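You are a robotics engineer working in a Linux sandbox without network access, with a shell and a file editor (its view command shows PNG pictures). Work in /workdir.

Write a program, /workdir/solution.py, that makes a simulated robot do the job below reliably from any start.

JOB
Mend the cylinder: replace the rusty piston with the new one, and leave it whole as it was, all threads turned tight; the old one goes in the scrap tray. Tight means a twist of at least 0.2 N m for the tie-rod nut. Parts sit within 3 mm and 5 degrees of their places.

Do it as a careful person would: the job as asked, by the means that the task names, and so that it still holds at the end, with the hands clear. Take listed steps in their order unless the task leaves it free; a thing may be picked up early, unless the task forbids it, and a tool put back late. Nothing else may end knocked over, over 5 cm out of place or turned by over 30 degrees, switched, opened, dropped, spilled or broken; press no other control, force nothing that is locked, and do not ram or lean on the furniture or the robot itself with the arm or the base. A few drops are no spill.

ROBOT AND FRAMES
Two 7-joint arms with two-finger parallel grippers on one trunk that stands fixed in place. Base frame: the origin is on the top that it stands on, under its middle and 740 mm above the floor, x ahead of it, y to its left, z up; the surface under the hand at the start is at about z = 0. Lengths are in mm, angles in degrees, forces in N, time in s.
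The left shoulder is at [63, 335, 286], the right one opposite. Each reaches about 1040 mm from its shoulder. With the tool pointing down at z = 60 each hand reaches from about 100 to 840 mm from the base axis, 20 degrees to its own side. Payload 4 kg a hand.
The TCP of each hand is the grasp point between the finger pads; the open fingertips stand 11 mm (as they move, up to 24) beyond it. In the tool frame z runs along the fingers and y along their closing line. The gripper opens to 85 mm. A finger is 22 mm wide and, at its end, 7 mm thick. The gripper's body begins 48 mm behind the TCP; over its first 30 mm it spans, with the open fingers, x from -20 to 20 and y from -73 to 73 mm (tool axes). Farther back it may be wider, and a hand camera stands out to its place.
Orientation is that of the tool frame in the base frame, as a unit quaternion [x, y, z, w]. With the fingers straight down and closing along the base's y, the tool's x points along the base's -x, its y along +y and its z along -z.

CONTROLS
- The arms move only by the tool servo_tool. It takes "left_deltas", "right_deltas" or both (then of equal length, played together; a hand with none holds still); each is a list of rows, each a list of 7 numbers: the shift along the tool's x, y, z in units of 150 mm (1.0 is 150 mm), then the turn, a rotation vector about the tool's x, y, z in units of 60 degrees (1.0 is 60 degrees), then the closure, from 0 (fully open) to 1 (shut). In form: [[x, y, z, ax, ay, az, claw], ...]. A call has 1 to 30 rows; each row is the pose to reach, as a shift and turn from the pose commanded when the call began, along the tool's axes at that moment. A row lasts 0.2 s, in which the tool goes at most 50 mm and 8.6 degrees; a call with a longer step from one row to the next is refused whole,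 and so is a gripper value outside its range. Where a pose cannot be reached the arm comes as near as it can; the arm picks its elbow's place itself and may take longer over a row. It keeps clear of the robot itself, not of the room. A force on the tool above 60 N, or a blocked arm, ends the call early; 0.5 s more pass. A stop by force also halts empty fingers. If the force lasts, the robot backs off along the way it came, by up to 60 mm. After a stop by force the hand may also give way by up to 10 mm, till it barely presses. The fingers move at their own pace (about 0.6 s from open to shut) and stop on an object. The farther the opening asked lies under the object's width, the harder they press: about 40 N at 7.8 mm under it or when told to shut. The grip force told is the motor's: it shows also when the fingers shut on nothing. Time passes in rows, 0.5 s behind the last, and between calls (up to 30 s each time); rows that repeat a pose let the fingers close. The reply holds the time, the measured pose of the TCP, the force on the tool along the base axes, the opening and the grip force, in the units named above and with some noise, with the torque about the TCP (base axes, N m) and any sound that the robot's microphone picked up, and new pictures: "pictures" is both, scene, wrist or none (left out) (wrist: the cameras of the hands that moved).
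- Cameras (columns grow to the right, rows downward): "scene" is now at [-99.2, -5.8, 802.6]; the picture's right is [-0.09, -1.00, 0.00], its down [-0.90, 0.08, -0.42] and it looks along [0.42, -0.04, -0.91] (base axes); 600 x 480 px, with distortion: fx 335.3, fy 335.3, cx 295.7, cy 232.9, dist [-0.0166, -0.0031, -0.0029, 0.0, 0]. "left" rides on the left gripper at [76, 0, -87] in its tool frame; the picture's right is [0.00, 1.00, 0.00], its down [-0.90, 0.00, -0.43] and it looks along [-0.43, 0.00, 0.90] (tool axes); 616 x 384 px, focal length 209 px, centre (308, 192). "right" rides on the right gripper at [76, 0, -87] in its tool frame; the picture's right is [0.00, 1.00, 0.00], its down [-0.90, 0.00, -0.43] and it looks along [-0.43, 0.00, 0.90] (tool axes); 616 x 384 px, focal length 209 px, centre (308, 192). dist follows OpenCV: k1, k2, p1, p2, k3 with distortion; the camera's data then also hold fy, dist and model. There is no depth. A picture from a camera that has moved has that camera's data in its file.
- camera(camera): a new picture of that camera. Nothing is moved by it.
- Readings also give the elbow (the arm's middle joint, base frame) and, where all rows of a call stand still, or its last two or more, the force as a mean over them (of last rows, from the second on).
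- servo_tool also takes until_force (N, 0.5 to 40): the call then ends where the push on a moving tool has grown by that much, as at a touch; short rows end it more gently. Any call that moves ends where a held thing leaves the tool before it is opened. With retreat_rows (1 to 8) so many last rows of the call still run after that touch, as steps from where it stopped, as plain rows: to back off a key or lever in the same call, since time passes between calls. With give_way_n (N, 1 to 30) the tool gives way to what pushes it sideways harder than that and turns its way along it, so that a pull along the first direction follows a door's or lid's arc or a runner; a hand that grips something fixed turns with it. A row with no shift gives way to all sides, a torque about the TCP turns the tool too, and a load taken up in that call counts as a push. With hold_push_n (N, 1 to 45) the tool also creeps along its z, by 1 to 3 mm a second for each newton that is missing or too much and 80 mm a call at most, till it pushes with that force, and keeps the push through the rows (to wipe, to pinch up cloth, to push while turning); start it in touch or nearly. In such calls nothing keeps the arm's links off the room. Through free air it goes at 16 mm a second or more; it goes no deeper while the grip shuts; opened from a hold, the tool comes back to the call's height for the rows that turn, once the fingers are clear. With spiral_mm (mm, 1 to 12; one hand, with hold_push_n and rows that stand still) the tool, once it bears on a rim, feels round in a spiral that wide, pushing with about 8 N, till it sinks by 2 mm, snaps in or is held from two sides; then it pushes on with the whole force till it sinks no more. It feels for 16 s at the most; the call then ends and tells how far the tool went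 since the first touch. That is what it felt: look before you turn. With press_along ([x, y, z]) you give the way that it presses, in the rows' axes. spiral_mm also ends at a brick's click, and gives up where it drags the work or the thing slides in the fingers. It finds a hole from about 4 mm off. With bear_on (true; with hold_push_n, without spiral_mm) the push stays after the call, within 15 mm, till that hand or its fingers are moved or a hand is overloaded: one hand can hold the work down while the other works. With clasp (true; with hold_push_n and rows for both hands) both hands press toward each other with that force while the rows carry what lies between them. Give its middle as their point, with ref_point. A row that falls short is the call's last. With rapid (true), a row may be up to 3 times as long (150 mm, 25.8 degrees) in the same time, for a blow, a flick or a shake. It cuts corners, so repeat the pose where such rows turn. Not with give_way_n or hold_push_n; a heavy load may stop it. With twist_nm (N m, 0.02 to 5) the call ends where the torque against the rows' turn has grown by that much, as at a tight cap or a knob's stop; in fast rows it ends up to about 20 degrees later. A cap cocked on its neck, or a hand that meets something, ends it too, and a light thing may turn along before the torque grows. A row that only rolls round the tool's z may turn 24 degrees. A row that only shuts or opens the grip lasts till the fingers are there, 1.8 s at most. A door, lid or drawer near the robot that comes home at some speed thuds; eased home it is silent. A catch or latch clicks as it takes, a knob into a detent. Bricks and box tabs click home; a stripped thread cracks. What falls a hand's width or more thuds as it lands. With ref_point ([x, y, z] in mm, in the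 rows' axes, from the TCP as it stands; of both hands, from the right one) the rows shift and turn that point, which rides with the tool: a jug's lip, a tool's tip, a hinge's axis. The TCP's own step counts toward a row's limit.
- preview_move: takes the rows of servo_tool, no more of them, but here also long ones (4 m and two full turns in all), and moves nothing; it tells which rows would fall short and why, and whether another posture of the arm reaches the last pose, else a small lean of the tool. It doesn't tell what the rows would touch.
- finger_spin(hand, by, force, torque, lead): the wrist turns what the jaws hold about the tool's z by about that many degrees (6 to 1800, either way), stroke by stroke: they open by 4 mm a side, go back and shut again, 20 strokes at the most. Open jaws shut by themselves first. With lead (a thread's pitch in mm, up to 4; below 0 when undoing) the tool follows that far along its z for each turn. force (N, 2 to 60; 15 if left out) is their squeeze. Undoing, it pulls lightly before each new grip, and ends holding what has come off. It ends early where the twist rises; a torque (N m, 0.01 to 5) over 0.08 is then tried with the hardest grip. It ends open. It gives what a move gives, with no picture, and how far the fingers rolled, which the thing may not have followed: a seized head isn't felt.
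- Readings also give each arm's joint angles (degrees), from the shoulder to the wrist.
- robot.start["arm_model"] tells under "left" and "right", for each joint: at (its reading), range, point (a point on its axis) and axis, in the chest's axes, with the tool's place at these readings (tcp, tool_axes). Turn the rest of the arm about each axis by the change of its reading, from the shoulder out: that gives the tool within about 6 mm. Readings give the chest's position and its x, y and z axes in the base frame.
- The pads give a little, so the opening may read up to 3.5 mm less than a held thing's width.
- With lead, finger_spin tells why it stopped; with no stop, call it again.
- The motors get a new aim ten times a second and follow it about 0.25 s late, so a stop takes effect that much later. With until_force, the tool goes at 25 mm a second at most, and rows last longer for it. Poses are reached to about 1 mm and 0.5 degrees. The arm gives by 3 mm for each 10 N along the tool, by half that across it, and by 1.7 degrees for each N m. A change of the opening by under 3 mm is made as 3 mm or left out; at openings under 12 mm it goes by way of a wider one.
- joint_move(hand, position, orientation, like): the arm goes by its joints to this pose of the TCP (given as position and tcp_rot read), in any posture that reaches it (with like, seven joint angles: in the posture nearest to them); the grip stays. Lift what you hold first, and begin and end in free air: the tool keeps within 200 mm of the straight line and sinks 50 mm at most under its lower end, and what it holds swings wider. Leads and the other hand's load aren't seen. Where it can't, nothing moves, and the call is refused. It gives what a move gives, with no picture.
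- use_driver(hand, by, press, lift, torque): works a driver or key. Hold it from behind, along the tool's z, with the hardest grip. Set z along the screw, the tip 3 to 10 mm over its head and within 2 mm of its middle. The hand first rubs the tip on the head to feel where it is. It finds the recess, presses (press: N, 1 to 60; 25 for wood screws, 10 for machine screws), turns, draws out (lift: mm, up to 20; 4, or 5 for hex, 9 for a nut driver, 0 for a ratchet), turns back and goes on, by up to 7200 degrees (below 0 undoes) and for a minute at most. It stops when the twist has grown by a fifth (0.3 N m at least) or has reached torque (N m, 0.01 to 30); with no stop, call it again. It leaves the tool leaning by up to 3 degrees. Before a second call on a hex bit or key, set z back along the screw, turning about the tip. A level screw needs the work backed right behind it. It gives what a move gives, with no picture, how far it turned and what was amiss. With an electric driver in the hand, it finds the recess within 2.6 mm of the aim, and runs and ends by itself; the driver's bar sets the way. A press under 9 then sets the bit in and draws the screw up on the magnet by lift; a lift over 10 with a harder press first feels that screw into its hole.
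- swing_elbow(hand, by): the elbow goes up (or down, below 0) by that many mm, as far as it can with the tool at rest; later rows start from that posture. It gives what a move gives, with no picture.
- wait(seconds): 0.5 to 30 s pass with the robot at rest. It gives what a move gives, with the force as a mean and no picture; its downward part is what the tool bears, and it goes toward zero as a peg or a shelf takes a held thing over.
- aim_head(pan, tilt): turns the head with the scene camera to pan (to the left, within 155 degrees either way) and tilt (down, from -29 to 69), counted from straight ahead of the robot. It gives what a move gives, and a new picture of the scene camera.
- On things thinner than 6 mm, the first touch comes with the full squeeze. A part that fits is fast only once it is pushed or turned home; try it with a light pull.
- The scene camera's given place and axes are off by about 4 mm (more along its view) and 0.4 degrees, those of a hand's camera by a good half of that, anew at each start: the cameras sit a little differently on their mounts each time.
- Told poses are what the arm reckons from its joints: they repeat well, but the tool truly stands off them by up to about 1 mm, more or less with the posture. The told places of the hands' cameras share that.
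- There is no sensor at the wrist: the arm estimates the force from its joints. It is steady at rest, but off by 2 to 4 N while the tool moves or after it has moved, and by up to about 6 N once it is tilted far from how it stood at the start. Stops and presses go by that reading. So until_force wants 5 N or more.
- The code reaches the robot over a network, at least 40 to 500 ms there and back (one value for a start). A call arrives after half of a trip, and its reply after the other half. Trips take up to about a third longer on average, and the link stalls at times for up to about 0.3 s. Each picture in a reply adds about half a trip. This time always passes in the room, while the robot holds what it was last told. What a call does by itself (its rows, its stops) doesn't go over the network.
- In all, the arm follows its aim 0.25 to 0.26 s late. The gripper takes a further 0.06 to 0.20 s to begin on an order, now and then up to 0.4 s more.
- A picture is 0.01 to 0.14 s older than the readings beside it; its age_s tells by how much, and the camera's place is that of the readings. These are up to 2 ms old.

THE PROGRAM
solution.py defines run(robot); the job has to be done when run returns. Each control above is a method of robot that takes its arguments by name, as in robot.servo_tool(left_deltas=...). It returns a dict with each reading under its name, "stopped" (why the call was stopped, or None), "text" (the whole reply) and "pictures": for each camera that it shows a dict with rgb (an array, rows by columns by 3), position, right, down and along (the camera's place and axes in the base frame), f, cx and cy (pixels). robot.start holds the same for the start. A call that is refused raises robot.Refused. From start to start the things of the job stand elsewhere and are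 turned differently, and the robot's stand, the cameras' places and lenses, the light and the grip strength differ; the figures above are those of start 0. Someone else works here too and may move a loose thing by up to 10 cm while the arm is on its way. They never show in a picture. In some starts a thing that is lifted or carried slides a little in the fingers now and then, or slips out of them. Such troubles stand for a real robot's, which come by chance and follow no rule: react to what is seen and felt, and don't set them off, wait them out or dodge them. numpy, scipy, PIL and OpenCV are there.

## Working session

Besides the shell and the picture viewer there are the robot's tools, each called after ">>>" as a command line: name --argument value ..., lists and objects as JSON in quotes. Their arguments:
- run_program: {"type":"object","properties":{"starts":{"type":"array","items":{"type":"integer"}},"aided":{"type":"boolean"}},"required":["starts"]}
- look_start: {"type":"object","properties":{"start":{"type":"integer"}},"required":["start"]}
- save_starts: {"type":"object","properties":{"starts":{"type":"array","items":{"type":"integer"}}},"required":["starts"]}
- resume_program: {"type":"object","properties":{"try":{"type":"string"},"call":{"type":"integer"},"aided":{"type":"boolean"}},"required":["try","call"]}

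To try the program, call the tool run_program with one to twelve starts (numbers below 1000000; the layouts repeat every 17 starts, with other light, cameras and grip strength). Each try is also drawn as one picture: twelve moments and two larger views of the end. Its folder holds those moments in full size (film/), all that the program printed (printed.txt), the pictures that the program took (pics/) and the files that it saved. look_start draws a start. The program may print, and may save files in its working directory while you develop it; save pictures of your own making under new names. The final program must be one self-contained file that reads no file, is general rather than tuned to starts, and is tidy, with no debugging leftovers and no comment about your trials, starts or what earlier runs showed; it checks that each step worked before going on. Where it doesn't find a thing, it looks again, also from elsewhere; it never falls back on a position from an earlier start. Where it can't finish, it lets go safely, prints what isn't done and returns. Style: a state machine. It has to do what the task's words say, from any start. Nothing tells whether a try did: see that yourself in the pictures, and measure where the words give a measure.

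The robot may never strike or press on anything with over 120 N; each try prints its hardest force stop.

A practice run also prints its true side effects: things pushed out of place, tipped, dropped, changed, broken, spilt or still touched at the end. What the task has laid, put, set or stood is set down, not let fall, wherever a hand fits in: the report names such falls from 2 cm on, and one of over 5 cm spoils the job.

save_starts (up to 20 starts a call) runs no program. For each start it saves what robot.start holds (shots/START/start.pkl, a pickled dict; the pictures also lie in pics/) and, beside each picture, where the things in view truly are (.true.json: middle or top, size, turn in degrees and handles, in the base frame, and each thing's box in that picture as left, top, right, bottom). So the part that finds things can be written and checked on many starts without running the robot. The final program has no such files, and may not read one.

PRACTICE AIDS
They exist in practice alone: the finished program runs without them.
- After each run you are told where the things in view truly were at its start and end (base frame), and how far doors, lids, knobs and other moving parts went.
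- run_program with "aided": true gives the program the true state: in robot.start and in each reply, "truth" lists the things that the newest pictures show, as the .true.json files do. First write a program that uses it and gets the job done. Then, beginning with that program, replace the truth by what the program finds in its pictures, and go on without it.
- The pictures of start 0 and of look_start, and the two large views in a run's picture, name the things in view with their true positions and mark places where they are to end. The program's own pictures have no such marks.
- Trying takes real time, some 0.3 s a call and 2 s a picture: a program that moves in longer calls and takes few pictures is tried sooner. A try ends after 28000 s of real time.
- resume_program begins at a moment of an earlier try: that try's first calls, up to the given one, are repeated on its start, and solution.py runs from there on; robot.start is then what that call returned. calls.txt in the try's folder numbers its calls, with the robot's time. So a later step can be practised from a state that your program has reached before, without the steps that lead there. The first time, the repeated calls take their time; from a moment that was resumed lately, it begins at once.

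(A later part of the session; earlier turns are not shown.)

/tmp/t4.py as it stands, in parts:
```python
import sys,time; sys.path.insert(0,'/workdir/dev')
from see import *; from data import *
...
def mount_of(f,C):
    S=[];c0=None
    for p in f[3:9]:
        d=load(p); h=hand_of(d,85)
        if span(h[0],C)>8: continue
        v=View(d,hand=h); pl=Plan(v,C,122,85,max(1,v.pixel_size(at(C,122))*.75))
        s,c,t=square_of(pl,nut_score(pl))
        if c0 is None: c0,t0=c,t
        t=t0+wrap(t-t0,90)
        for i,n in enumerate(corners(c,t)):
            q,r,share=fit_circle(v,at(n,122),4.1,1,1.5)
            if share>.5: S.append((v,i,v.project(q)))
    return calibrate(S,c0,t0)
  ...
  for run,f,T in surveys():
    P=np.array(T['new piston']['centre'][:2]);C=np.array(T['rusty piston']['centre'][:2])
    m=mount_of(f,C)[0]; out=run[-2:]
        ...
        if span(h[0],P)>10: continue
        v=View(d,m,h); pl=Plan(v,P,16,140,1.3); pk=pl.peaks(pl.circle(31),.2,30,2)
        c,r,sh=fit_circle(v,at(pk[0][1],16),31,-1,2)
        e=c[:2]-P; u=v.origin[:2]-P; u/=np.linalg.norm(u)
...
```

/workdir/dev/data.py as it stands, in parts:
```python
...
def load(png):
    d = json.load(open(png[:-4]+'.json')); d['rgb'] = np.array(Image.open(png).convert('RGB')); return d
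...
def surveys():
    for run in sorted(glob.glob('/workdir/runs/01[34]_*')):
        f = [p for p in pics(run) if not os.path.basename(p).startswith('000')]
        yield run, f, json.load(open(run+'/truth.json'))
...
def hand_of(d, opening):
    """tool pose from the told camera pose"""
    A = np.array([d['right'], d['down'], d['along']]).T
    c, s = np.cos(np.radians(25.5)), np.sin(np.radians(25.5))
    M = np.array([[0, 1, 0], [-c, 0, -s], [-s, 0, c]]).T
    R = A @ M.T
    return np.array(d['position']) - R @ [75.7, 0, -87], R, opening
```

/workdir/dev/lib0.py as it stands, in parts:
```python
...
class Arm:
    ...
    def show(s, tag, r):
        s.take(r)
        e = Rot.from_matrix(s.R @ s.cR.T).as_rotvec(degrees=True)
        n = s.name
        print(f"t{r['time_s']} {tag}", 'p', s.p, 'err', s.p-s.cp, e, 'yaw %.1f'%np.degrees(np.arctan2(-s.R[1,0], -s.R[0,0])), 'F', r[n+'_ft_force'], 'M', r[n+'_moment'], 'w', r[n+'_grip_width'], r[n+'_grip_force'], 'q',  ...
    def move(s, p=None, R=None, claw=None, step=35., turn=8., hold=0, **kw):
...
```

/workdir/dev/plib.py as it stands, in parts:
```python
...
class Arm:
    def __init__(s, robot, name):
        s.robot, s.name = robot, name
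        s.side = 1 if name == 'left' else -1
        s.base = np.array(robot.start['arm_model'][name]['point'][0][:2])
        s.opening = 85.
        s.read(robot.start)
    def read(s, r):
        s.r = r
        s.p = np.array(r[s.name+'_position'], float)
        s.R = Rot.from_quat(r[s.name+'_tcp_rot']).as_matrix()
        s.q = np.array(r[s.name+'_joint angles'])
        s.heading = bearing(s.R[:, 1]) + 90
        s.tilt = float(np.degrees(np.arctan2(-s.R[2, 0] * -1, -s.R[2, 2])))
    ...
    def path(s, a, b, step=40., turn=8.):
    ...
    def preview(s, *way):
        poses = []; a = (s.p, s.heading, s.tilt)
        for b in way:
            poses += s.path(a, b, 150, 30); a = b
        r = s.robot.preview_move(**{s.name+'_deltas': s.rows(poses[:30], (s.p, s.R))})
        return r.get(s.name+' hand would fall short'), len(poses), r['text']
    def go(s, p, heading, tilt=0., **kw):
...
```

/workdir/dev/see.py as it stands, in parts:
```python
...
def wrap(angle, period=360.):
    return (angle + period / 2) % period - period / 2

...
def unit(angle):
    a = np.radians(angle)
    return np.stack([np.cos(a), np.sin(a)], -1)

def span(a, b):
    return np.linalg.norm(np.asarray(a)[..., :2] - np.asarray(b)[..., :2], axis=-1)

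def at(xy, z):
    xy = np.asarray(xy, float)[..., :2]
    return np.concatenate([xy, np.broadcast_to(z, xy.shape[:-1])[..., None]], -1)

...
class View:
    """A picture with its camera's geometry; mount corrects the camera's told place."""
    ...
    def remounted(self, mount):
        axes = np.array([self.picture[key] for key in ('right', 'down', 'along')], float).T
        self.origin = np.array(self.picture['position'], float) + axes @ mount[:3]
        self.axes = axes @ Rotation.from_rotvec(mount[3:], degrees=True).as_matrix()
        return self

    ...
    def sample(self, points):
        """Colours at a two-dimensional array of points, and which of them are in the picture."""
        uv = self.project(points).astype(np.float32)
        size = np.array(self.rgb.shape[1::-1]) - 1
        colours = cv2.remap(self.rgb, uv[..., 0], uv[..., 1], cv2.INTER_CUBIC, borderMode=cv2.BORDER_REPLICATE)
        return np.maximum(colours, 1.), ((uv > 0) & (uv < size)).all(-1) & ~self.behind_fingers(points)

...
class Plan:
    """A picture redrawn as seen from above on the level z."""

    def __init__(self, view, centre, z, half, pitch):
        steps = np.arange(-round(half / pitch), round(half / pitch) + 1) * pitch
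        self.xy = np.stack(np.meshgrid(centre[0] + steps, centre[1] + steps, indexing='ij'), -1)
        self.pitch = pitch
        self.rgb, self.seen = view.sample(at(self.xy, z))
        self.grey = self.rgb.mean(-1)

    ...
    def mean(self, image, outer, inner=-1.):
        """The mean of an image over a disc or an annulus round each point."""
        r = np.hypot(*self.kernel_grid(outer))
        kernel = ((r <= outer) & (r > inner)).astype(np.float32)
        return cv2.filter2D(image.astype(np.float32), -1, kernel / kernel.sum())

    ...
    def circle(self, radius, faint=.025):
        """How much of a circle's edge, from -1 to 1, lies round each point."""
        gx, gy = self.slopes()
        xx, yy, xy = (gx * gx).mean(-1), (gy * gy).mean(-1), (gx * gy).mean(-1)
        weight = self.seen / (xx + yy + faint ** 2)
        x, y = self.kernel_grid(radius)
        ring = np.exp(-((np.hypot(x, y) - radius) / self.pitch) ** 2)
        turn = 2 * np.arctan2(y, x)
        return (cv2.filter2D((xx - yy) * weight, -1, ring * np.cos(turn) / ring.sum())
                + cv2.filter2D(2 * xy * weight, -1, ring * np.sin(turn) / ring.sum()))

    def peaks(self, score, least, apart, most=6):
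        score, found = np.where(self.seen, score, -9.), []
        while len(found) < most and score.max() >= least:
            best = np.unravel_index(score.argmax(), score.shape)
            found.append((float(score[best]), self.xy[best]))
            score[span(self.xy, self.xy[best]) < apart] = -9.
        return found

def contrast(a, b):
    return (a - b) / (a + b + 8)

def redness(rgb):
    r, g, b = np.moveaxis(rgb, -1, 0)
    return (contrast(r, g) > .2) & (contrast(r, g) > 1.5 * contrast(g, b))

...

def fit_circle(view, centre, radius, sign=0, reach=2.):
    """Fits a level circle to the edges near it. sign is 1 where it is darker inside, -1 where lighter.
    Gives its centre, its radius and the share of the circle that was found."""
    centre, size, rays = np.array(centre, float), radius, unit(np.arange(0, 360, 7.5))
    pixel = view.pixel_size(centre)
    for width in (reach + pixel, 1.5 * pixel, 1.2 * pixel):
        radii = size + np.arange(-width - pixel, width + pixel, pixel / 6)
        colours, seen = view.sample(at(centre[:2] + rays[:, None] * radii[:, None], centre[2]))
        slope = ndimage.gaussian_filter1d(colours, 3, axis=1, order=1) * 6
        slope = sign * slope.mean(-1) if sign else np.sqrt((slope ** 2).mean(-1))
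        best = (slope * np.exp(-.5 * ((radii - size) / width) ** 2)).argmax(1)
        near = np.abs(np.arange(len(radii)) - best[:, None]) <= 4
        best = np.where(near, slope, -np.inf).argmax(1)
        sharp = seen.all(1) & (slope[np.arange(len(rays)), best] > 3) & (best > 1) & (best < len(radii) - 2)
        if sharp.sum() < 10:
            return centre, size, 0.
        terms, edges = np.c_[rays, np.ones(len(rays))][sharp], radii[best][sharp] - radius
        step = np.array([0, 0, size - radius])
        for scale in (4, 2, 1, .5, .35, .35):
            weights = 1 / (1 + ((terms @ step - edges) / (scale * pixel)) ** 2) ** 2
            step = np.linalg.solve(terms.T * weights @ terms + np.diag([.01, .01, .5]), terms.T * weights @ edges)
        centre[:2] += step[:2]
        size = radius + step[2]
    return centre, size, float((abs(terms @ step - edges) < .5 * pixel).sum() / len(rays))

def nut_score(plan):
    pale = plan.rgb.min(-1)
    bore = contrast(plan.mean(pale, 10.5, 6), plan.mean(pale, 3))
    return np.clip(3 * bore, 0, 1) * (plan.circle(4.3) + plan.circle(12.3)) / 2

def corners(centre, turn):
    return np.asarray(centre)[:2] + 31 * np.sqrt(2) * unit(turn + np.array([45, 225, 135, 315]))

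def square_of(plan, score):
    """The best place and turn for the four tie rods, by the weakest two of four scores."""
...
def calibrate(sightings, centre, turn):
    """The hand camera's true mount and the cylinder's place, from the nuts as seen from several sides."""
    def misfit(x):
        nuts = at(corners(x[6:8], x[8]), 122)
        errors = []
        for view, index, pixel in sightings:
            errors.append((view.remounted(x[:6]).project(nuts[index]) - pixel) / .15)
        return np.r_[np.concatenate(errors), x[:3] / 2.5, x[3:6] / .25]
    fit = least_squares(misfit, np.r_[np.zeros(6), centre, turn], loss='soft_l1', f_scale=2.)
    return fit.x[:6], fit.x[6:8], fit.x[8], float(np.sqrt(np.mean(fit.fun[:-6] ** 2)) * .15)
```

```bash
cd /workdir; python - <<'E'
s=open('dev/see.py').read()
s=s.replace('''def fit_circle(view, centre, radius, sign=0, reach=2.):
    """Fits a level circle to the edges near it. sign is 1 where it is darker inside, -1 where lighter.
''','''DARK, LIGHT, NOT_RED, YELLOW = np.full(3, 1 / 3), np.full(3, -1 / 3), np.array([1., -1, 0]), np.array([0., -1, 1])

def fit_circle(view, centre, radius, inside=None, reach=2.):
    """Fits a level circle to the edges near it; inside weighs the colours by how they rise outward.
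''').replace("sign * slope.mean(-1) if sign else np.sqrt((slope ** 2).mean(-1))","np.sqrt((slope ** 2).mean(-1)) if inside is None else slope @ inside")
s+='''
def port_bearing(views, centre, turn, foot):
    """The side of the head on which the blue collar of its port shows, or None."""
    sides = turn + np.arange(4) * 90.
    out, across = np.meshgrid(np.arange(45, 61), np.arange(-11, 12))
    blue = np.zeros(4)
    for view in views:
        for k, side in enumerate(sides):
            xy = centre[:2] + out[..., None] * unit(side) + across[..., None] * unit(side + 90)
            colours, seen = view.sample(at(xy, foot + 12))
            blue[k] += np.sort((contrast(colours[..., 2], colours[..., 0]) * seen).ravel())[-12:].mean() / len(views)
    second, first = np.sort(blue)[-2:]
    return (float(wrap(sides[blue.argmax()])) if first > .06 and first > 1.6 * second else None), blue

def sight_head(view, near, foot, reach):
    plan = Plan(view, near, foot + 20, reach + 45, 2.)
    for _, rough in plan.peaks(plan.mean(redness(plan.rgb) & plan.seen, 45), .35, 70, 3):
        close = Plan(view, rough, foot + 20, 70, 1.)
        red = contrast(close.rgb[..., 0], close.rgb[..., 1]) * close.rgb[..., 0]
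        hole = contrast(close.mean(red, 9.5, 6.5), close.mean(red, 3.5).clip(0))
        score, centre, turn = square_of(close, hole.clip(0, 1) * close.circle(5).clip(0))
        fits = [fit_circle(view, at(c, foot + 20), 5, NOT_RED) for c in corners(centre, turn)]
        holes = np.array([f[0][:2] for f in fits]) - centre
        nominal = corners((0, 0), turn)
        turn += np.degrees((nominal[:, 0] * holes[:, 1] - nominal[:, 1] * holes[:, 0]).sum() / (nominal ** 2).sum())
        yield score, centre + holes.mean(0), turn, [f[1:] for f in fits], np.abs(holes - holes.mean(0) - corners((0, 0), turn)).max()
'''
open('dev/see.py','w').write(s)
E
sed -i 's/,4.1,1,1.5)/,4.1,DARK,1.5)/; s/31,-1,2)/30.3,LIGHT,2)/; s/,16,140/,24,140/; s/circle(31)/circle(30.3)/; s/pk\[0\]\[1\],16)/pk[0][1],24)/' /tmp/t4.py; python /tmp/t4.py | cut -c1-150 | head -8
cat > /tmp/t5.py <<'E'
import sys,time; sys.path.insert(0,'/workdir/dev'); sys.path.insert(0,'/tmp')
from see import *; from data import *
np.set_printoptions(precision=2,suppress=True,linewidth=200)
for run,f,T in surveys():
    C=np.array(T['rusty piston']['centre'][:2]); V=[]
    for p in f[4:9]:
        d=load(p); h=hand_of(d,85)
        if span(h[0],C)<8: V.append(View(d,hand=h))
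    print(run[-2:],port_bearing(V,C,0,74),end='; ')
print()
R='/workdir/runs/008_start0/pics/%03d_left.png'
for k,op in((144,46),(145,46),(155,16),(157,16),(159,40)):
    d=load(R%k); v=View(d,hand=hand_of(d,op))
    for s,c,t,fits,res in sight_head(v,(370,40),0,120):
        g=fit_circle(v,at(c,36),16,None); b=fit_circle(v,at(c,36),8.5,DARK)
        print(k,'%.2f'%s,c,'%.2f'%t,np.array(fits).T.ravel(),'res %.2f'%res,'gland',g[0][:2]-c,np.array(g[1:]),b[0][:2]-c,np.array(b[1:]),port_bearing([v],c,t,0))
for k,op in((135,45),(137,32),(138,32),(139,32),(140,32),(142,32)):
    d=load(R%k); h=hand_of(d,op); v=View(d,hand=h); z=h[0][2]-(120-94); p=h[0]
    for c in (p[:2]+h[1][:2,:2]@[31,31],p[:2]+h[1][:2,:2]@[31,-31]):
        q=fit_circle(v,at(c,z),5,NOT_RED,3); print(k,(q[0]-p)@h[1],np.array(q[1:]),end=' ')
    for r,i in((16,None),(8.5,DARK)):
        q=fit_circle(v,at(p,z+16),r,i,2); print('|',(q[0]-p)@h[1],np.array(q[1:]),end=' ')
    print(p)
for k in (133,134,144,145,146):
    d=load(R%k); v=View(d,hand=hand_of(d,40)); pl=Plan(v,(370,-100),28,150,1.)
    for s,c in pl.peaks(nut_score(pl),.25,20):
        b=fit_circle(v,at(c,28),4.1,DARK,1.5); o=fit_circle(v,b[0],12.3,None,1.5)
        print(k,'%.2f'%s,b[0][:2],np.array(b[1:]),o[0][:2]-b[0][:2],np.array(o[1:]))
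E
python /tmp/t5.py
```

```text
34 | /038 0.87/0.32 along 0.2 across -0.1 r 30.53 sh 0.92 | /040 0.81/0.33 along 0.3 across 0.2 r 30.39 sh 0.90
35 | /035 0.86/0.35 along -0.3 across 0.4 r 30.57 sh 0.94 | /037 0.82/0.38 along -0.3 across 0.3 r 30.39 sh 0.90
36
37 | 036_ 0.81/0.32 along 1.0 across -1.2 r 30.36 sh 0.92 | 038_ 0.76/0.28 along 1.1 across -1.1 r 30.26 sh 0.83
38 | /037 0.89/0.34 along 0.1 across 0.5 r 30.76 sh 0.92 | /039 0.86/0.36 along -0.3 across 0.3 r 30.57 sh 0.90
39 | /035 0.84/0.41 along -0.1 across 0.1 r 30.37 sh 0.90 | /037 0.78/0.29 along -0.3 across 0.1 r 30.26 sh 0.88
40 | 036_ 0.80/0.38 along 1.1 across -0.6 r 30.38 sh 0.92 | 038_ 0.74/0.39 along 6.6 across -24.5 r 30.38 sh 0.88
41 | /036 0.84/0.35 along -0.7 across -0.1 r 30.45 sh 0.90 | /038 0.83/0.39 along -0.7 across -0.3 r 30.31 sh 0.92
34 (-180.0, array([0.01, 0.02, 0.25, 0.01])); 35 (-180.0, array([0.01, 0.03, 0.27, 0.01])); 36 (0.0, array([0.27, 0.01, 0.01, 0.02])); 37 (-180.0, array([0.08, 0.03, 0.36, 0.02])); 38 (-180.0, array([0.02, 0.03, 0.2 , 0.02])); 39 (-180.0, array([0.01, 0.04, 0.38, 0.01])); 40 (-180.0, array([0.02, 0.04, 0.39, 0.03])); 41 (-180.0, array([0.01, 0.03, 0.32, 0.01])); 42 (-180.0, array([0.02, 0.03, 0.28, 0.01])); 43 (-180.0, array([0.01, 0.04, 0.27, 0.  ])); 44 (-180.0, array([0.01, 0.03, 0.29, 0.01])); 45 (-180.0, array([0.02, 0.02, 0.3 , 0.02])); 46 (-180.0, array([0.01, 0.03, 0.29, 0.02])); 47 (-180.0, array([0.01, 0.04, 0.23, 0.02])); 48 (-180.0, array([0.01, 0.03, 0.26, 0.05])); 49 (-180.0, array([0.01, 0.05, 0.34, 0.01])); 50 (-180.0, array([0.  , 0.03, 0.34, 0.01])); 
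144 0.41 [368.63  38.79] 0.28 [3.85 4.27 3.78 4.14 0.92 1.   0.79 0.98] res 0.36 gland [ 0.   -0.05] [16.06  1.  ] [-0.01 -0.02] [8.09 1.  ] (-179.7249951646952, array([0.01, 0.01, 0.33, 0.02]))
145 0.35 [368.39  39.15] 0.21 [3.55 3.59 3.41 3.84 1.   1.   1.   1.  ] res 0.33 gland [-0.01 -0.12] [16.49  1.  ] [ 0.11 -0.07] [7.56 1.  ] (-179.79050406014085, array([0.  , 0.01, 0.21, 0.02]))
155 0.33 [368.64  40.5 ] 0.29 [3.99 4.17 4.07 4.13 1.   1.   1.   1.  ] res 0.17 gland [ 0.03 -0.04] [16.16  1.  ] [ 0.16 -0.06] [8.06 1.  ] (-179.70957510388723, array([0.  , 0.01, 0.4 , 0.02]))
157 0.04 [343.93  52.13] 5.83 [5.08 5.11 5.11 5.12 0.08 0.19 0.19 0.19] res 1.32 gland [-1.03 -0.05] [16.18  0.25] [ 1.42 -0.28] [8.13 0.15] (None, array([-0.4 , -0.  ,  0.01,  0.  ]))
159 0.32 [367.91  40.17] 0.23 [4.15 4.13 4.08 4.22 1.   1.   1.   0.98] res 0.22 gland [ 0.18 -0.05] [16.12  1.  ] [ 0.31 -0.1 ] [8.03 1.  ] (-179.7663004560166, array([0.  , 0.01, 0.39, 0.02]))
135 [30.69 33.35 26.05] [5.42 0.65] 135 [ 29.51 -30.21  26.03] [5.74 0.4 ] | [ 0.26  2.05 10.  ] [16.12  0.75] | [ 0.19  2.12 10.  ] [8.48 0.58] [ 254.53 -110.82  118.89]
137 [31.18 32.8  26.07] [4.9 0.6] 137 [ 29.86 -29.71  26.06] [5.39 0.33] | [ 0.61  2.06 10.  ] [15.89  0.65] | [ 0.19  2.08 10.  ] [8.53 0.5 ] [ 254.47 -110.98  119.24]
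138 [31.78 32.63 26.06] [4.55 1.  ] 138 [ 31.26 -29.09  26.07] [4.43 0.85] | [ 0.53  1.98 10.  ] [15.88  0.73] | [ 0.51  2.04 10.  ] [8.41 0.52] [ 254.04 -110.18  127.74]
139 [31.75 32.62 26.07] [4.59 0.92] 139 [ 31.21 -28.98  26.07] [4.52 0.98] | [ 0.42  2.04 10.  ] [15.96  0.81] | [ 0.44  1.96 10.  ] [8.23 1.  ] [ 253.88 -110.    194.84]
140 [31.7  32.75 26.12] [4.55 1.  ] 140 [ 31.24 -28.91  26.08] [4.52 0.96] | [ 0.42  2.01 10.  ] [15.96  0.85] | [ 0.41  1.98 10.  ] [8.25 1.  ] [369.97  40.42 194.85]
142 [31.63 32.73 26.06] [4.47 0.98] 142 [ 31.12 -29.15  26.05] [4.35 0.98] | [ 0.43  2.02 10.  ] [15.98  0.83] | [ 0.47  1.97 10.  ] [8.22 1.  ] [370.27  39.84  45.37]
133 0.92 [ 380.37 -152.33] [3.95 1.  ] [ 0.41 -0.12] [12.12  0.96]
133 0.91 [ 379.44 -202.08] [4.05 1.  ] [0.53 0.16] [12.13  0.92]
133 0.89 [ 379.5  -102.07] [3.47 1.  ] [0.06 0.06] [12.48  1.  ]
133 0.88 [379.2  -52.65] [3.33 1.  ] [ 0.11 -0.2 ] [12.46  0.96]
134 0.94 [ 378.95 -150.75] [3.83 1.  ] [-0.11 -0.06] [11.97  0.88]
134 0.93 [ 377.94 -100.47] [3.7 1. ] [-0.15 -0.1 ] [12.04  1.  ]
134 0.89 [ 378.01 -200.6 ] [3.89 1.  ] [-0.24  0.04] [11.98  0.85]
134 0.27 [ 511.65 -216.84] [4.45 0.6 ] [1.07 0.28] [11.88  0.17]
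134 0.26 [509.49 -86.72] [4.45 0.62] [0.08 3.42] [13.7   0.48]
144 0.92 [379.51 -51.03] [4.09 1.  ] [0.04 0.05] [11.83  0.85]
144 0.62 [398.18   6.12] [4.19 1.  ] [0.32 1.19] [11.8   0.23]
144 0.61 [339.43   5.72] [4.29 1.  ] [0.27 1.28] [12.07  0.23]
144 0.61 [368.71  38.57] [4.76 0.56] [ 0.39 -0.57] [12.55  0.44]
145 0.93 [379.33 -50.89] [3.91 1.  ] [0.27 0.18] [12.14  0.92]
145 0.92 [ 379.44 -100.14] [3.96 1.  ] [0.4  0.17] [12.14  0.96]
145 0.62 [338.63   6.75] [4.09 1.  ] [1.44 1.83] [12.82  0.23]
145 0.62 [398.58   7.12] [4.12 1.  ] [-0.97  0.19] [11.92  0.35]
145 0.45 [368.67  36.71] [3.59 0.62] [ 1.13 -0.32] [12.28  0.42]
145 0.30 [504.8  -91.86] [5.03 0.77] [2.09 1.76] [11.81  0.44]
146 0.94 [ 378.32 -100.32] [3.66 1.  ] [-0.29 -0.12] [12.14  0.98]
146 0.92 [ 379.38 -150.64] [3.85 1.  ] [-0.22 -0.  ] [12.09  0.88]
146 0.90 [ 378.34 -200.44] [3.88 1.  ] [-0.2 -0. ] [11.93  0.83]
146 0.48 [378.15 -50.81] [3.68 0.52] [-0.76  0.47] [12.61  0.44]
146 0.35 [ 253.06 -107.45] [3.68 0.46] [-1.03  0.23] [11.73  0.35]
146 0.31 [509.65 -86.44] [4.42 0.75] [-0.24  2.79] [13.39  0.4 ]
```

```bash
cd /workdir; grep -ho "stopped[^|]*" runs/0*/printed.txt | sed -E 's/[0-9.]+/N/g' | sort | uniq -c | sort -rn | head -12 | cut -c1-260; grep -ho "left hand out of reach.*" runs/009*/printed.txt | head -1 | cut -c1-400
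mkdir -p dev/src && cat > dev/src/a_head.py <<'E'
"""Mends an air cylinder: takes off the four nuts and the head, puts the rusty piston in the scrap
tray, fits the new one, and puts the head and the nuts back.

Lengths are in mm and angles in degrees, in the robot's base frame; the bench top is z = 0.
"""
from dataclasses import dataclass, replace

import cv2
import numpy as np
from scipy import ndimage
from scipy.optimize import least_squares
from scipy.spatial.transform import Rotation


@dataclass(frozen=True)
class Kind:
    """The measures of a part; heights count from its foot."""
    radius: float       # of its outline from above
    height: float
    width: float        # where it is gripped
    grip: float         # height at which it is gripped
    seat: float         # z of its foot when it is fitted


NUT = Kind(radius=13, height=28, width=25, grip=21, seat=94)
HEAD = Kind(radius=60, height=36, width=32, grip=31.5, seat=74)
PISTON = Kind(radius=31, height=100, width=16, grip=67, seat=30)
NUT_BORE, NUT_RIM = 4.1, 12.3
PLATE_Z, HOLE, GLAND, GLAND_BORE = 20., 4.5, 16., 8.3
DISC_Z, DISC = 24., 30.3
ROD_SPACING, ROD_TOP, PITCH = 62., 104., 1.25
TRAY_FLOOR, TRAY_RIM = 4., 30.

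PINCH = 13.             # from the TCP to the part of the pads that holds things
SHOULDER_Z, UPPER_ARM, FOREARM, WRIST = 286., 421., 314., 309.5 + PINCH
TILTS = (0, -12, 12, -22, 22, -32, 32)


class Hindered(Exception):
    """A step did not work."""


class Dropped(Exception):
    """The part has left the fingers."""


def wrap(angle, period=360.):
    return (angle + period / 2) % period - period / 2


def bearing(v):
    return float(np.degrees(np.arctan2(v[1], v[0])))


def unit(angle):
    a = np.radians(angle)
    return np.stack([np.cos(a), np.sin(a)], -1)


def turned(v, angle):
    return v[0] * unit(angle) + v[1] * unit(angle + 90)


def span(a, b):
    return np.linalg.norm(np.asarray(a)[..., :2] - np.asarray(b)[..., :2], axis=-1)


def at(xy, z):
    xy = np.asarray(xy, float)[..., :2]
    return np.concatenate([xy, np.broadcast_to(z, xy.shape[:-1])[..., None]], -1)


def corners(centre, turn):
    """The places of the four tie rods, crosswise."""
    return np.asarray(centre)[:2] + ROD_SPACING / np.sqrt(2) * unit(turn + np.array([45, 225, 135, 315]))

E
cat > dev/src/b_see.py <<'E'

# ---------------------------------------------------------------- pictures

def contrast(a, b):
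    return (a - b) / (a + b + 8)


def redness(rgb):
    r, g, b = np.moveaxis(rgb, -1, 0)
    return (contrast(r, g) > .2) & (contrast(r, g) > 1.5 * contrast(g, b))


def yellowness(rgb):
    r, g, b = np.moveaxis(rgb, -1, 0)
    return (contrast(g, b) > .31) & (abs(contrast(r, g) - .06) < .055)


def balanced(rgb):
    """The picture with its colour cast taken out: its greyish parts become grey."""
    logs = np.log(cv2.blur(rgb, (5, 5))[::4, ::4].reshape(-1, 3) + 1)
    tints = logs - logs.mean(1, keepdims=True)
    lit = (logs.mean(1) > np.log(70)) & (logs.max(1) < np.log(240))
    cast = np.zeros(3, np.float32)
    for tolerance in (.4, .2, .12):
        greyish = lit & (np.ptp(tints - cast, axis=1) < tolerance)
        if greyish.sum() > 200:
            cast = np.median(tints[greyish], 0)
    return rgb * np.exp(-cast)


class View:
    """A picture with its camera's geometry, and the hand that hides a part of it."""

    def __init__(self, picture, mount=(0.,) * 6, pose=None, opening=0.):
        self.picture, self.pose, self.opening = picture, pose, opening
        self.rgb = balanced(np.asarray(picture['rgb'], np.float32))
        self.focal = np.array([picture['f'], picture.get('fy', picture['f'])], float)
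        self.middle = np.array([picture['cx'], picture['cy']], float) - .5
        self.dist = picture['dist'] if 'dist' in picture else [0.] * 5
        self.remounted(mount)

    def remounted(self, mount):
        """Shifts and turns the camera from its told place, in its own axes."""
        axes = np.array([self.picture[key] for key in ('right', 'down', 'along')], float).T
        self.origin = np.array(self.picture['position'], float) + axes @ mount[:3]
        self.axes = axes @ Rotation.from_rotvec(mount[3:], degrees=True).as_matrix()
        return self

    def project(self, points):
        c = (np.asarray(points, float) - self.origin) @ self.axes
        depth = np.maximum(c[..., 2], 1e-3)
        x, y = np.clip(c[..., 0] / depth, -2, 2), np.clip(c[..., 1] / depth, -2, 2)
        k1, k2, p1, p2, k3 = self.dist
        rr = x * x + y * y
        gain = 1 + rr * (k1 + rr * (k2 + rr * k3))
        return np.stack([x * gain + 2 * p1 * x * y + p2 * (rr + 2 * x * x),
                         y * gain + p1 * (rr + 2 * y * y) + 2 * p2 * x * y], -1) * self.focal + self.middle

    def pixel_size(self, point):
        return max(float((np.asarray(point) - self.origin) @ self.axes[:, 2]), 50.) / self.focal[0]

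    def sample(self, points):
        """The colours at a two-dimensional array of points, and which of them can be seen."""
        uv = self.project(points).astype(np.float32)
        inside = ((uv > 0) & (uv < np.array(self.rgb.shape[1::-1]) - 1)).all(-1)
        colours = cv2.remap(self.rgb, uv[..., 0], uv[..., 1], cv2.INTER_CUBIC, borderMode=cv2.BORDER_REPLICATE)
        return np.maximum(colours, 1.), inside & ~self.behind_fingers(points)

    def behind_fingers(self, points):
        if self.pose is None:
            return np.zeros(points.shape[:-1], bool)
        tcp, axes = self.pose.tcp, self.pose.axes
        eye, ends = (self.origin - tcp) @ axes, (points - tcp) @ axes
        share = (eye[0] - 11) / np.maximum(eye[0] - ends[..., 0], 1e-3)
        _, y, z = np.moveaxis(eye + share[..., None] * (ends - eye), -1, 0)
        return (share < 1) & (z < 26) & ((abs(y) > self.opening / 2) | (z < -35))


class Plan:
    """A picture redrawn as seen from above on the level z."""

    def __init__(self, view, centre, z, half, pitch=None):
        self.pitch = pitch or .8 * view.pixel_size(at(centre, z))
        self.xy = np.stack(self.grid(half), -1) + np.asarray(centre)[:2]
        self.rgb, self.seen = view.sample(at(self.xy, z))
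        self.grey = self.rgb.mean(-1)
        smooth = cv2.GaussianBlur(np.log(self.rgb + 12), (0, 0), .7)
        self.slopes = np.gradient(smooth, axis=0), np.gradient(smooth, axis=1)

    def grid(self, half):
        count = int(half / self.pitch) + 2
        steps = np.arange(-count, count + 1) * self.pitch
        return np.meshgrid(steps, steps, indexing='ij')

    def mean(self, image, outer, inner=-1.):
        """The mean of an image over a disc or an annulus round each point."""
        r = np.hypot(*self.grid(outer))
        kernel = ((r <= outer) & (r > inner)).astype(np.float32)
        return cv2.filter2D(image.astype(np.float32), -1, kernel / kernel.sum())

    def plain(self):
        gx, gy = self.slopes
        return self.seen & (np.hypot(gx.mean(-1), gy.mean(-1)) < .035)

    def circle(self, radius):
        """How much of a circle's edge, from -1 to 1, lies round each point."""
        gx, gy = self.slopes
        xx, yy, xy = (gx * gx).mean(-1), (gy * gy).mean(-1), (gx * gy).mean(-1)
        weight = self.seen / (xx + yy + .025 ** 2)
        x, y = self.grid(radius)
        ring = np.exp(-((np.hypot(x, y) - radius) / self.pitch) ** 2)
        turn = 2 * np.arctan2(y, x)
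        return (cv2.filter2D((xx - yy) * weight, -1, ring * np.cos(turn) / ring.sum())
                + cv2.filter2D(2 * xy * weight, -1, ring * np.sin(turn) / ring.sum()))

    def peaks(self, score, least, apart, most):
        score, found = np.where(self.seen, score, -9.), []
        while len(found) < most and score.max() >= least:
            best = np.unravel_index(score.argmax(), score.shape)
            found.append((float(score[best]), self.xy[best]))
            score[span(self.xy, self.xy[best]) < apart] = -9.
        return found

    def best_square(self, score):
        """The place and turn at which the tie rods' pattern scores best, by its weaker two corners."""
        best = (-1., None, None)
        for turn in np.arange(0, 90, 1.5):
            shifted = [ndimage.shift(score, -c / self.pitch, order=1) for c in corners((0, 0), turn)]
            fit = np.sort(shifted, 0)[:2].mean(0)
            where = np.unravel_index(fit.argmax(), fit.shape)
            if fit[where] > best[0]:
                best = (float(fit[where]), self.xy[where], float(turn))
        return best


DARK, LIGHT, NOT_RED = np.full(3, 1 / 3), np.full(3, -1 / 3), np.array([1., -1., 0.])


def fit_circle(view, centre, radius, inside=None, reach=1.5):
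    """Fits a level circle to the edges near it; inside weighs the colours by how they rise outward.
    Gives the centre, the radius and the share of the circle that was found."""
    centre, size, rays = np.array(centre, float), radius, unit(np.arange(0, 360, 7.5))
    pixel = view.pixel_size(centre)
    for width in (reach + pixel, 1.5 * pixel, 1.2 * pixel):
        radii = size + np.arange(-width - pixel, width + pixel, pixel / 6)
        colours, seen = view.sample(at(centre[:2] + rays[:, None] * radii[:, None], centre[2]))
        slope = 6 * ndimage.gaussian_filter1d(colours, 3, axis=1, order=1)
        slope = np.sqrt((slope ** 2).mean(-1)) if inside is None else slope @ inside
        best = (slope * np.exp(-.5 * ((radii - size) / width) ** 2)).argmax(1)
        best = np.where(abs(np.arange(len(radii)) - best[:, None]) <= 4, slope, -np.inf).argmax(1)
        sharp = seen.all(1) & (slope[np.arange(len(rays)), best] > 3) & (best > 1) & (best < len(radii) - 2)
        if sharp.sum() < 10:
            return centre, size, 0.
        terms, edges = np.c_[rays, np.ones(len(rays))][sharp], radii[best][sharp] - radius
        step = np.array([0, 0, size - radius])
        for scale in (4, 2, 1, .5, .35, .35):
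            weighted = terms.T / (1 + ((terms @ step - edges) / (scale * pixel)) ** 2) ** 2
            step = np.linalg.solve(weighted @ terms + np.diag([.01, .01, .5]), weighted @ edges)
        centre[:2] += step[:2]
        size = radius + step[2]
    return centre, size, float((abs(terms @ step - edges) < .5 * pixel).sum() / len(rays))


# ---------------------------------------------------------------- finding things

def bench_plan(view, z, pitch=3.):
    return Plan(view, (230, 0), z, 600, pitch)


def within_reach(xy):
    return (xy[..., 0] > -60) & (xy[..., 0] < 520) & (abs(xy[..., 1]) < 560)


def cylinder_guesses(view):
    """Red patches of the head's size that do not lie on white paper, the likeliest first."""
    plan = bench_plan(view, HEAD.seat + PLATE_Z)
    red = redness(plan.rgb) & plan.seen
    paper = plan.grey > 1.45 * np.median(plan.grey[within_reach(plan.xy) & plan.plain()])
    score = plan.mean(red, 45) - 2 * plan.mean(red, 110, 70) - plan.mean(paper, 100, 60)
    return [xy for _, xy in plan.peaks(score * within_reach(plan.xy), .1, 80, 3)]


def piston_guesses(views):
    """Pale discs on a plain ground, the likeliest first."""
    found = []
    for view in views:
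        plan = bench_plan(view, DISC_Z, 2.5)
        pale = np.clip(3 * plan.mean(plan.rgb.min(-1), 26) / plan.mean(plan.grey, 62, 44) - 2, 0, 1)
        score = plan.circle(DISC) * pale * np.sqrt(plan.mean(plan.plain(), 62, 44).clip(0))
        found += plan.peaks(score * within_reach(plan.xy), .3, 30, 3)
    return [xy for _, xy in sorted(found, key=lambda f: -f[0])]


def bare_bench(view, near):
    """A plan of the bench and the mask of where nothing stands on it."""
    plan = bench_plan(view, 0)
    known = plan.plain() & (span(plan.xy, near) < 200) & ~yellowness(plan.rgb)
    ratio = np.log(plan.rgb / np.median(plan.rgb[known], 0))
    alike = plan.plain() & (abs(ratio.mean(-1)) < .33) & (np.ptp(ratio, axis=-1) < .2)
    alike = ndimage.binary_opening(ndimage.median_filter(alike, 3), iterations=3)
    labels, _ = ndimage.label(alike)
    return plan, np.isin(labels, labels[alike & known])


def tray_outline(view):
    """The convex outline of what shows of the yellow tray, or None."""
    plan = bench_plan(view, TRAY_RIM)
    yellow = ndimage.binary_opening(yellowness(plan.rgb) & plan.seen & within_reach(plan.xy), iterations=2)
    labels, count = ndimage.label(ndimage.binary_dilation(yellow, iterations=3))
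    areas = ndimage.sum(yellow, labels, np.arange(1, count + 1)) * plan.pitch ** 2
    if count == 0 or areas.max() < 9000:
        return None
    return cv2.convexHull(plan.xy[yellow & (labels == areas.argmax() + 1)].astype(np.float32))


def depth_inside(outline, xy):
    return cv2.pointPolygonTest(outline, (float(xy[0]), float(xy[1])), True)


def nut_score(plan):
    pale = plan.rgb.min(-1)
    bore = contrast(plan.mean(pale, 10.5, 6), plan.mean(pale, 3))
    grey = plan.mean(pale, 10.5, 6) > .6 * plan.mean(plan.rgb.max(-1), 10.5, 6)
    return grey * np.clip(3 * bore, 0, 1) * (plan.circle(NUT_BORE) + plan.circle(NUT_RIM)) / 2


def sight_nuts(view, near, foot, reach):
    """The places of the upright nuts whose feet are on this level."""
    plan, found = Plan(view, near, foot + NUT.height, reach + 15), []
    for _, rough in plan.peaks(nut_score(plan), .4, 20, 6):
        bore, _, bore_share = fit_circle(view, at(rough, foot + NUT.height), NUT_BORE, DARK)
        rim, size, rim_share = fit_circle(view, bore, NUT_RIM)
        if bore_share > .55 and rim_share > .4 and abs(size - NUT_RIM) < .9 and span(rim, bore) < 1.2:
            found.append(bore[:2])
    return found


def sight_pistons(view, near, foot, reach, rusty):
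    """The places of the upright pistons of this colour whose feet are on this level."""
    plan, found = Plan(view, near, foot + DISC_Z, reach + 35), []
    for _, rough in plan.peaks(plan.circle(DISC), .4, 8, 4):
        centre, size, share = fit_circle(view, at(rough, foot + DISC_Z), DISC, None if rusty else LIGHT, 2.)
        r, _, b = np.median(plan.rgb[span(plan.xy, centre) < 25], 0)
        if share > .55 and abs(size - DISC) < 1.2 and (contrast(r, b) > .1) == rusty:
            found.append((share, centre[:2]))
    return [xy for _, xy in sorted(found, key=lambda f: -f[0])][:1]


def port_bearing(views, centre, turn, foot):
    """The side of the head on which the blue collar of its port shows, or None."""
    sides, blue = turn + 90. * np.arange(4), np.zeros(4)
    out, across = np.meshgrid(np.arange(45, 61), np.arange(-11, 12))
    for view in views:
        for k, side in enumerate(sides):
            xy = centre[:2] + out[..., None] * unit(side) + across[..., None] * unit(side + 90)
            colours, seen = view.sample(at(xy, foot + 12))
            blue[k] += np.sort((contrast(colours[..., 2], colours[..., 0]) * seen).ravel())[-12:].mean()
    second, first = np.sort(blue)[-2:] / len(views)
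    return float(wrap(sides[blue.argmax()])) if first > .07 and first > 1.6 * second else None


def sight_head(view, near, foot, reach):
    """The place of the head, right way up with its foot on this level, and its port's bearing; or None."""
    z = foot + PLATE_Z
    plan = Plan(view, near, z, reach + 45, 2.)
    for _, rough in plan.peaks(plan.mean(redness(plan.rgb) & plan.seen, 45), .35, 70, 3):
        close = Plan(view, rough, z, 70, 1.)
        red = (close.rgb[..., 0] - close.rgb[..., 1]).clip(0)
        hollow = contrast(close.mean(red, 9, 6), close.mean(red, 3)).clip(0, 1)
        _, centre, turn = close.best_square(hollow * close.circle(HOLE).clip(0))
        fits = [fit_circle(view, at(c, z), HOLE, NOT_RED, 2.) for c in corners(centre, turn)]
        holes, model = np.array([f[0][:2] for f in fits]), corners((0, 0), turn)
        centre = holes.mean(0)
        x, y = (holes - centre).T
        turn += np.degrees((model[:, 0] * y - model[:, 1] * x).sum() / (model ** 2).sum())
        gland, _, share = fit_circle(view, at(centre, foot + HEAD.height), GLAND)
        port = port_bearing([view], centre, turn, foot)
        if (min(f[2] for f in fits) > .4 and span(holes, corners(centre, turn)).max() < 1.2
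                and share > .5 and span(gland, centre) < 1.5 and port is not None):
            return centre, port
    return None


def sight_tie_nuts(view, near):
    """The cylinder's place and turn by the four nuts on it, or None."""
    plan = Plan(view, near, NUT.seat + NUT.height, 90)
    score, centre, turn = plan.best_square(nut_score(plan))
    return (centre, turn) if score > .35 else None


def calibrate(views, centre, turn):
    """The hand camera's true mount and the cylinder's place, from the nuts as seen from several sides.
    Gives the mount, the centre, the turn and the misfit in pixels."""
    top, sightings = NUT.seat + NUT.height, []
    for view in views:
        seen = sight_tie_nuts(view, centre)
        if seen is None:
            continue
        for index, rough in enumerate(corners(seen[0], turn + wrap(seen[1] - turn, 90))):
            bore, _, share = fit_circle(view, at(rough, top), NUT_BORE, DARK)
            if share > .5:
                sightings.append((view, index, view.project(bore)))
    if len(sightings) < 12:
        raise Hindered('the nuts are not seen well enough')

    def misfit(x):
        nuts = at(corners(x[6:8], x[8]), top)
        errors = [view.remounted(x[:6]).project(nuts[index]) - pixel for view, index, pixel in sightings]
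        return np.r_[np.concatenate(errors) / .15, x[:3] / 2.5, x[3:6] / .25]

    fit = least_squares(misfit, np.r_[np.zeros(6), centre, turn], loss='soft_l1', f_scale=2.)
    return fit.x[:6], fit.x[6:8], float(fit.x[8]), .15 * float(np.sqrt(np.mean(fit.fun[:-6] ** 2)))

E
cat > dev/src/c_arm.py <<'E'

# ---------------------------------------------------------------- the arms

FLIP = np.diag([1., -1., -1.])


@dataclass(frozen=True)
class Pose:
    """Where the pads pinch, the bearing on which the hand's camera stands out, the hand's lean about
    its closing line (the camera rises with it) and that line's cant off the level."""
    point: np.ndarray
    heading: float
    tilt: float = 0.
    cant: float = 0.

    @property
    def axes(self):
        return Rotation.from_euler('ZXY', [self.heading, self.cant, -self.tilt], degrees=True).as_matrix() @ FLIP

    @property
    def tcp(self):
        return self.point - PINCH * self.axes[:, 2]

    @property
    def z(self):
        return float(self.point[2])

    @property
    def values(self):
        return np.r_[self.point, self.heading, self.tilt, self.cant]

    def on_level(self, z):
        return replace(self, point=at(self.point, z))

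    def raised(self, by):
        return self.on_level(self.z + by)

    def towards(self, other, share):
        values = self.values + share * (other.values - self.values)
        return Pose(values[:3], *values[3:])

    def hand_balls(self, opening):
        """Centres and radii of balls that hold the fingers, the camera and the wrist."""
        half = opening / 2
        balls = [(76, 0, -95, 32), (0, 0, -130, 45), (0, 0, -190, 48), (0, 0, -250, 48), (0, 0, -310, 48)]
        for side in (-1, 1):
            balls += [(0, side * (half + 2), 12, 11), (0, side * (half + 5), -12, 14),
                      (0, side * (half / 2 + 27), -45, 20), (0, side * 30, -85, 38)]
        balls = np.array(balls, float)
        return self.tcp + balls[:, :3] @ self.axes.T, balls[:, 3]


def line(start, end, step=35., turn=7.5):
    """Poses at even steps from start, which is left out, to end."""
    change = end.values - start.values
    count = int(max(1, np.ceil(np.linalg.norm(change[:3]) / step), np.ceil(np.linalg.norm(change[3:]) / turn)))
    return [start.towards(end, k / count) for k in range(1, count + 1)]


class Arm:
    """One arm. pose is where it is measured to be, aim where it was last told to be."""

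    def __init__(self, robot, name):
        self.robot, self.name = robot, name
        self.side = 1 if name == 'left' else -1
        self.base = np.array(robot.start['arm_model'][name]['point'][0][:2], float)
        self.mount, self.load = np.zeros(6), None
        self.read(robot.start)
        self.aim, self.opening = self.pose, min(self.width, 85.)

    def read(self, reply):
        axes = Rotation.from_quat(reply[self.name + '_tcp_rot']).as_matrix()
        point = np.array(reply[self.name + '_position'], float) + PINCH * axes[:, 2]
        heading, cant, lean = Rotation.from_matrix(axes @ FLIP).as_euler('ZXY', degrees=True)
        self.joints = reply[self.name + '_joint angles']
        expected = self.azimuth(point) - self.side * self.joints[6]
        self.pose = Pose(point, expected + wrap(heading - expected), -lean, cant)
        self.width = reply[self.name + '_grip_width']
        self.lift = reply[self.name + '_ft_force'][2]
        self.twist = reply[self.name + '_moment'][2]

    def azimuth(self, point):
        return bearing(np.asarray(point)[:2] - self.base)

    def rolled(self, point, roll=0., tilt=0.):
        """The pose at a point with the wrist so far from the middle of its range."""
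        return Pose(np.array(point, float), self.azimuth(point) + roll, tilt)

    def roll_of(self, pose):
        return pose.heading - self.azimuth(pose.point)

    def shoulder_to_wrist(self, pose):
        return pose.point - WRIST * pose.axes[:, 2] - at(self.base, SHOULDER_Z)

    def reaches(self, pose):
        return 254 < np.linalg.norm(self.shoulder_to_wrist(pose)) < 720

    def arc(self, start, end, step, turn):
        """Poses from start to end on a way that swings round the arm's base."""
        def polar(pose):
            return np.array([span(pose.point, self.base), self.azimuth(pose.point), *pose.values[2:]])

        a, b = polar(start), polar(end)
        out, swing, rise = (b - a)[:3]
        length = np.linalg.norm([out, np.radians(swing) * max(a[0], b[0]), rise])
        count = int(max(1, np.ceil(length / step), np.ceil(np.linalg.norm((b - a)[3:]) / turn)))
        return [Pose(at(self.base + radius * unit(azimuth), z), *angles)
                for radius, azimuth, z, *angles in np.linspace(a, b, count + 1)[1:]]

    def rows(self, origin, steps):
        tcp, axes = origin.tcp, origin.axes
        return [[*map(float, (pose.tcp - tcp) @ axes / 150),
                 *map(float, Rotation.from_matrix(axes.T @ pose.axes).as_rotvec(degrees=True) / 60),
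                 float(np.clip(1 - opening / 85, 0, 1))] for pose, opening in steps]

    def can(self, goals, opening):
        """Whether the robot expects to get through these poses."""
        poses = [self.pose]
        for goal in goals:
            poses += self.arc(poses[-1], goal, 160, 40)
        try:
            reply = self.robot.preview_move(
                **{self.name + '_deltas': self.rows(self.pose, [(pose, opening) for pose in poses[1:]])})
        except self.robot.Refused:
            return False
        return 'would fall short' not in reply['text']

    def play(self, steps, **options):
        """Runs steps of (pose, opening) on from the aim. Gives whether a touch or a twist stopped it."""
        for first in range(0, len(steps), 30):
            batch = steps[first:first + 30]
            reply = self.robot.servo_tool(**{self.name + '_deltas': self.rows(self.aim, batch)}, **options)
            self.read(reply)
            self.aim, self.opening = batch[-1]
            stopped, short = reply['stopped'], 'out of reach' in reply['text']
            if stopped or short:
                self.aim = self.pose
            if 'left the tool' in (stopped or '') or (self.load and self.width < self.load - 6):
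                self.load = None
                raise Dropped()
            if short or (stopped and not options):
                raise Hindered(stopped or 'the arm falls short')
            if stopped:
                return True
        return False

    def move(self, *goals, opening=None, step=35.):
        """Goes through free air from where the hand is, by way of each goal."""
        self.aim = self.pose
        poses = [self.pose]
        for goal in goals:
            if np.abs(goal.values - poses[-1].values).max() > 1 or goal is goals[-1]:
                poses += self.arc(poses[-1], goal, step, 7.5) + [goal] * (goal is not goals[-1])
        self.play([(pose, opening or self.opening) for pose in poses[1:]])
        if np.linalg.norm(self.pose.point - goals[-1].point) > 15:
            raise Hindered('the hand did not arrive')

    def way(self, goal, level):
        """Up to a level, across, and down to the goal."""
        return [self.pose.on_level(max(level, self.pose.z)), goal.on_level(max(level, goal.z)), goal]

    def settle(self, goal, within=.4):
        """Trims the aim until the hand is measured to be at the goal."""
        for _ in range(8):
            error = np.abs(self.pose.values - goal.values)
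            if np.linalg.norm(error[:2]) < within and error[2] < 2 * within and error[3:].max() < within:
                break
            self.aim = goal.towards(self.pose, 1. if error.max() > 1.5 else .5)
            self.play([(pose, self.opening) for pose in line(self.aim, goal)])
        self.aim = goal

    def slide(self, z, step=20., **options):
        """Goes straight up or down to a level, keeping the trim."""
        return self.play([(pose, self.opening) for pose in line(self.aim, self.aim.on_level(z), step)], **options)

    def feel(self, z, step=2., force=7.):
        """Goes straight to a level, unless the hand meets something first. Gives whether it did."""
        return self.slide(z, step, until_force=force)

    def grip(self, opening):
        self.load = None
        self.play([(self.aim, opening)] * 2)

    def look(self):
        reply = self.robot.camera(camera=self.name)
        return View(reply['pictures'][self.name], self.mount, self.pose, self.width)

    def straighten(self):
        """Brings the elbow back over the line from the shoulder to the wrist, with the hand high up."""
        pose, reach = self.pose, self.shoulder_to_wrist(self.pose)
        far = min(np.linalg.norm(reach), UPPER_ARM + FOREARM - 1)
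        elbow = 180 - np.degrees(np.arccos((UPPER_ARM ** 2 + FOREARM ** 2 - far ** 2) / (2 * UPPER_ARM * FOREARM)))
        shoulder = (90 - bearing([np.hypot(*reach[:2]), reach[2]])
                    - np.degrees(np.arccos((UPPER_ARM ** 2 + far ** 2 - FOREARM ** 2) / (2 * UPPER_ARM * far))))
        like = [-self.side * bearing(reach), shoulder, 0, elbow, 0, 180 - shoulder - elbow,
                -self.side * self.roll_of(pose)]
        try:
            self.read(self.robot.joint_move(
                hand=self.name, position=[float(x) for x in pose.tcp], like=[float(x) for x in like],
                orientation=[float(x) for x in Rotation.from_matrix(pose.axes).as_quat()]))
        except self.robot.Refused:
            pass
        self.aim = self.pose

    def park(self):
        """Goes up and out to its own side, from where its camera overlooks the bench."""
        self.move(*self.way(Pose(np.array([280., 540. * self.side, 390.]), 0.), 300), opening=85)

E
```

```text
     26 stopped in row N (left hand): the force on the tool changed by as much as was asked; the commanded pose now lies on the row's line, as far along as the tool got left joints allow a turn about the tool's z of: [N, -N] 
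     26 stopped in row N (left hand): the force on the tool changed by as much as was asked; the commanded pose now lies on the row's line, as far along as the tool got
      3 stopped in row N (left hand): it sank and bears again, or is held from two sides; the commanded pose is now the measured one
      2 stopped: the wrist has no room to roll
      2 stopped', 'text', 'time_s', 'left_position', 'left_tcp_rot', 'left_ft_force', 'left_mean force', 'left_moment', 'left_grip_width', 'left_grip_force', 'left_joint angles', 'left_elbow', 'right_position', 'right_tcp_rot', 'right_ft_force', 'right_mean fo
      2 stopped in row N (left hand): the torque grew by the amount asked; the commanded pose is now the measured one left joints allow a turn about the tool's z of: [N, -N] 
      2 stopped in row N (left hand): the torque grew by the amount asked; the commanded pose is now the measured one
      2 stopped in row N (left hand): it sank and bears again, or is held from two sides; the commanded pose is now the measured one left joints allow a turn about the tool's z of: [N, -N] 
      1 stopped: the twist at the wrist rose to the torque asked for
      1 stopped: it has come off its thread and is still held
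      1 stopped': None, 'text': 'left hand would fall short: row N, N, N, N (row N: the arm would meet the other arm; short by N mm and N degrees; no clear posture reaches the last pose from here; it does with the tool turned by [-N, -N, N] degrees about the b
      1 stopped', 'text', 'time_s', 'left_position', 'left_tcp_rot', 'left_ft_force', 'left_moment', 'left_grip_width', 'left_grip_force', 'left_joint angles', 'left_elbow', 'right_position', 'right_tcp_rot', 'right_ft_force', 'right_moment', 'right_grip_width
left hand out of reach, approached as far as the arm can: row 1 (row 1: the arm would meet the other arm; short by 8.0 mm and 0.0 degrees) | left joints allow a turn about the tool's z of: [0.0, -10.0]
```

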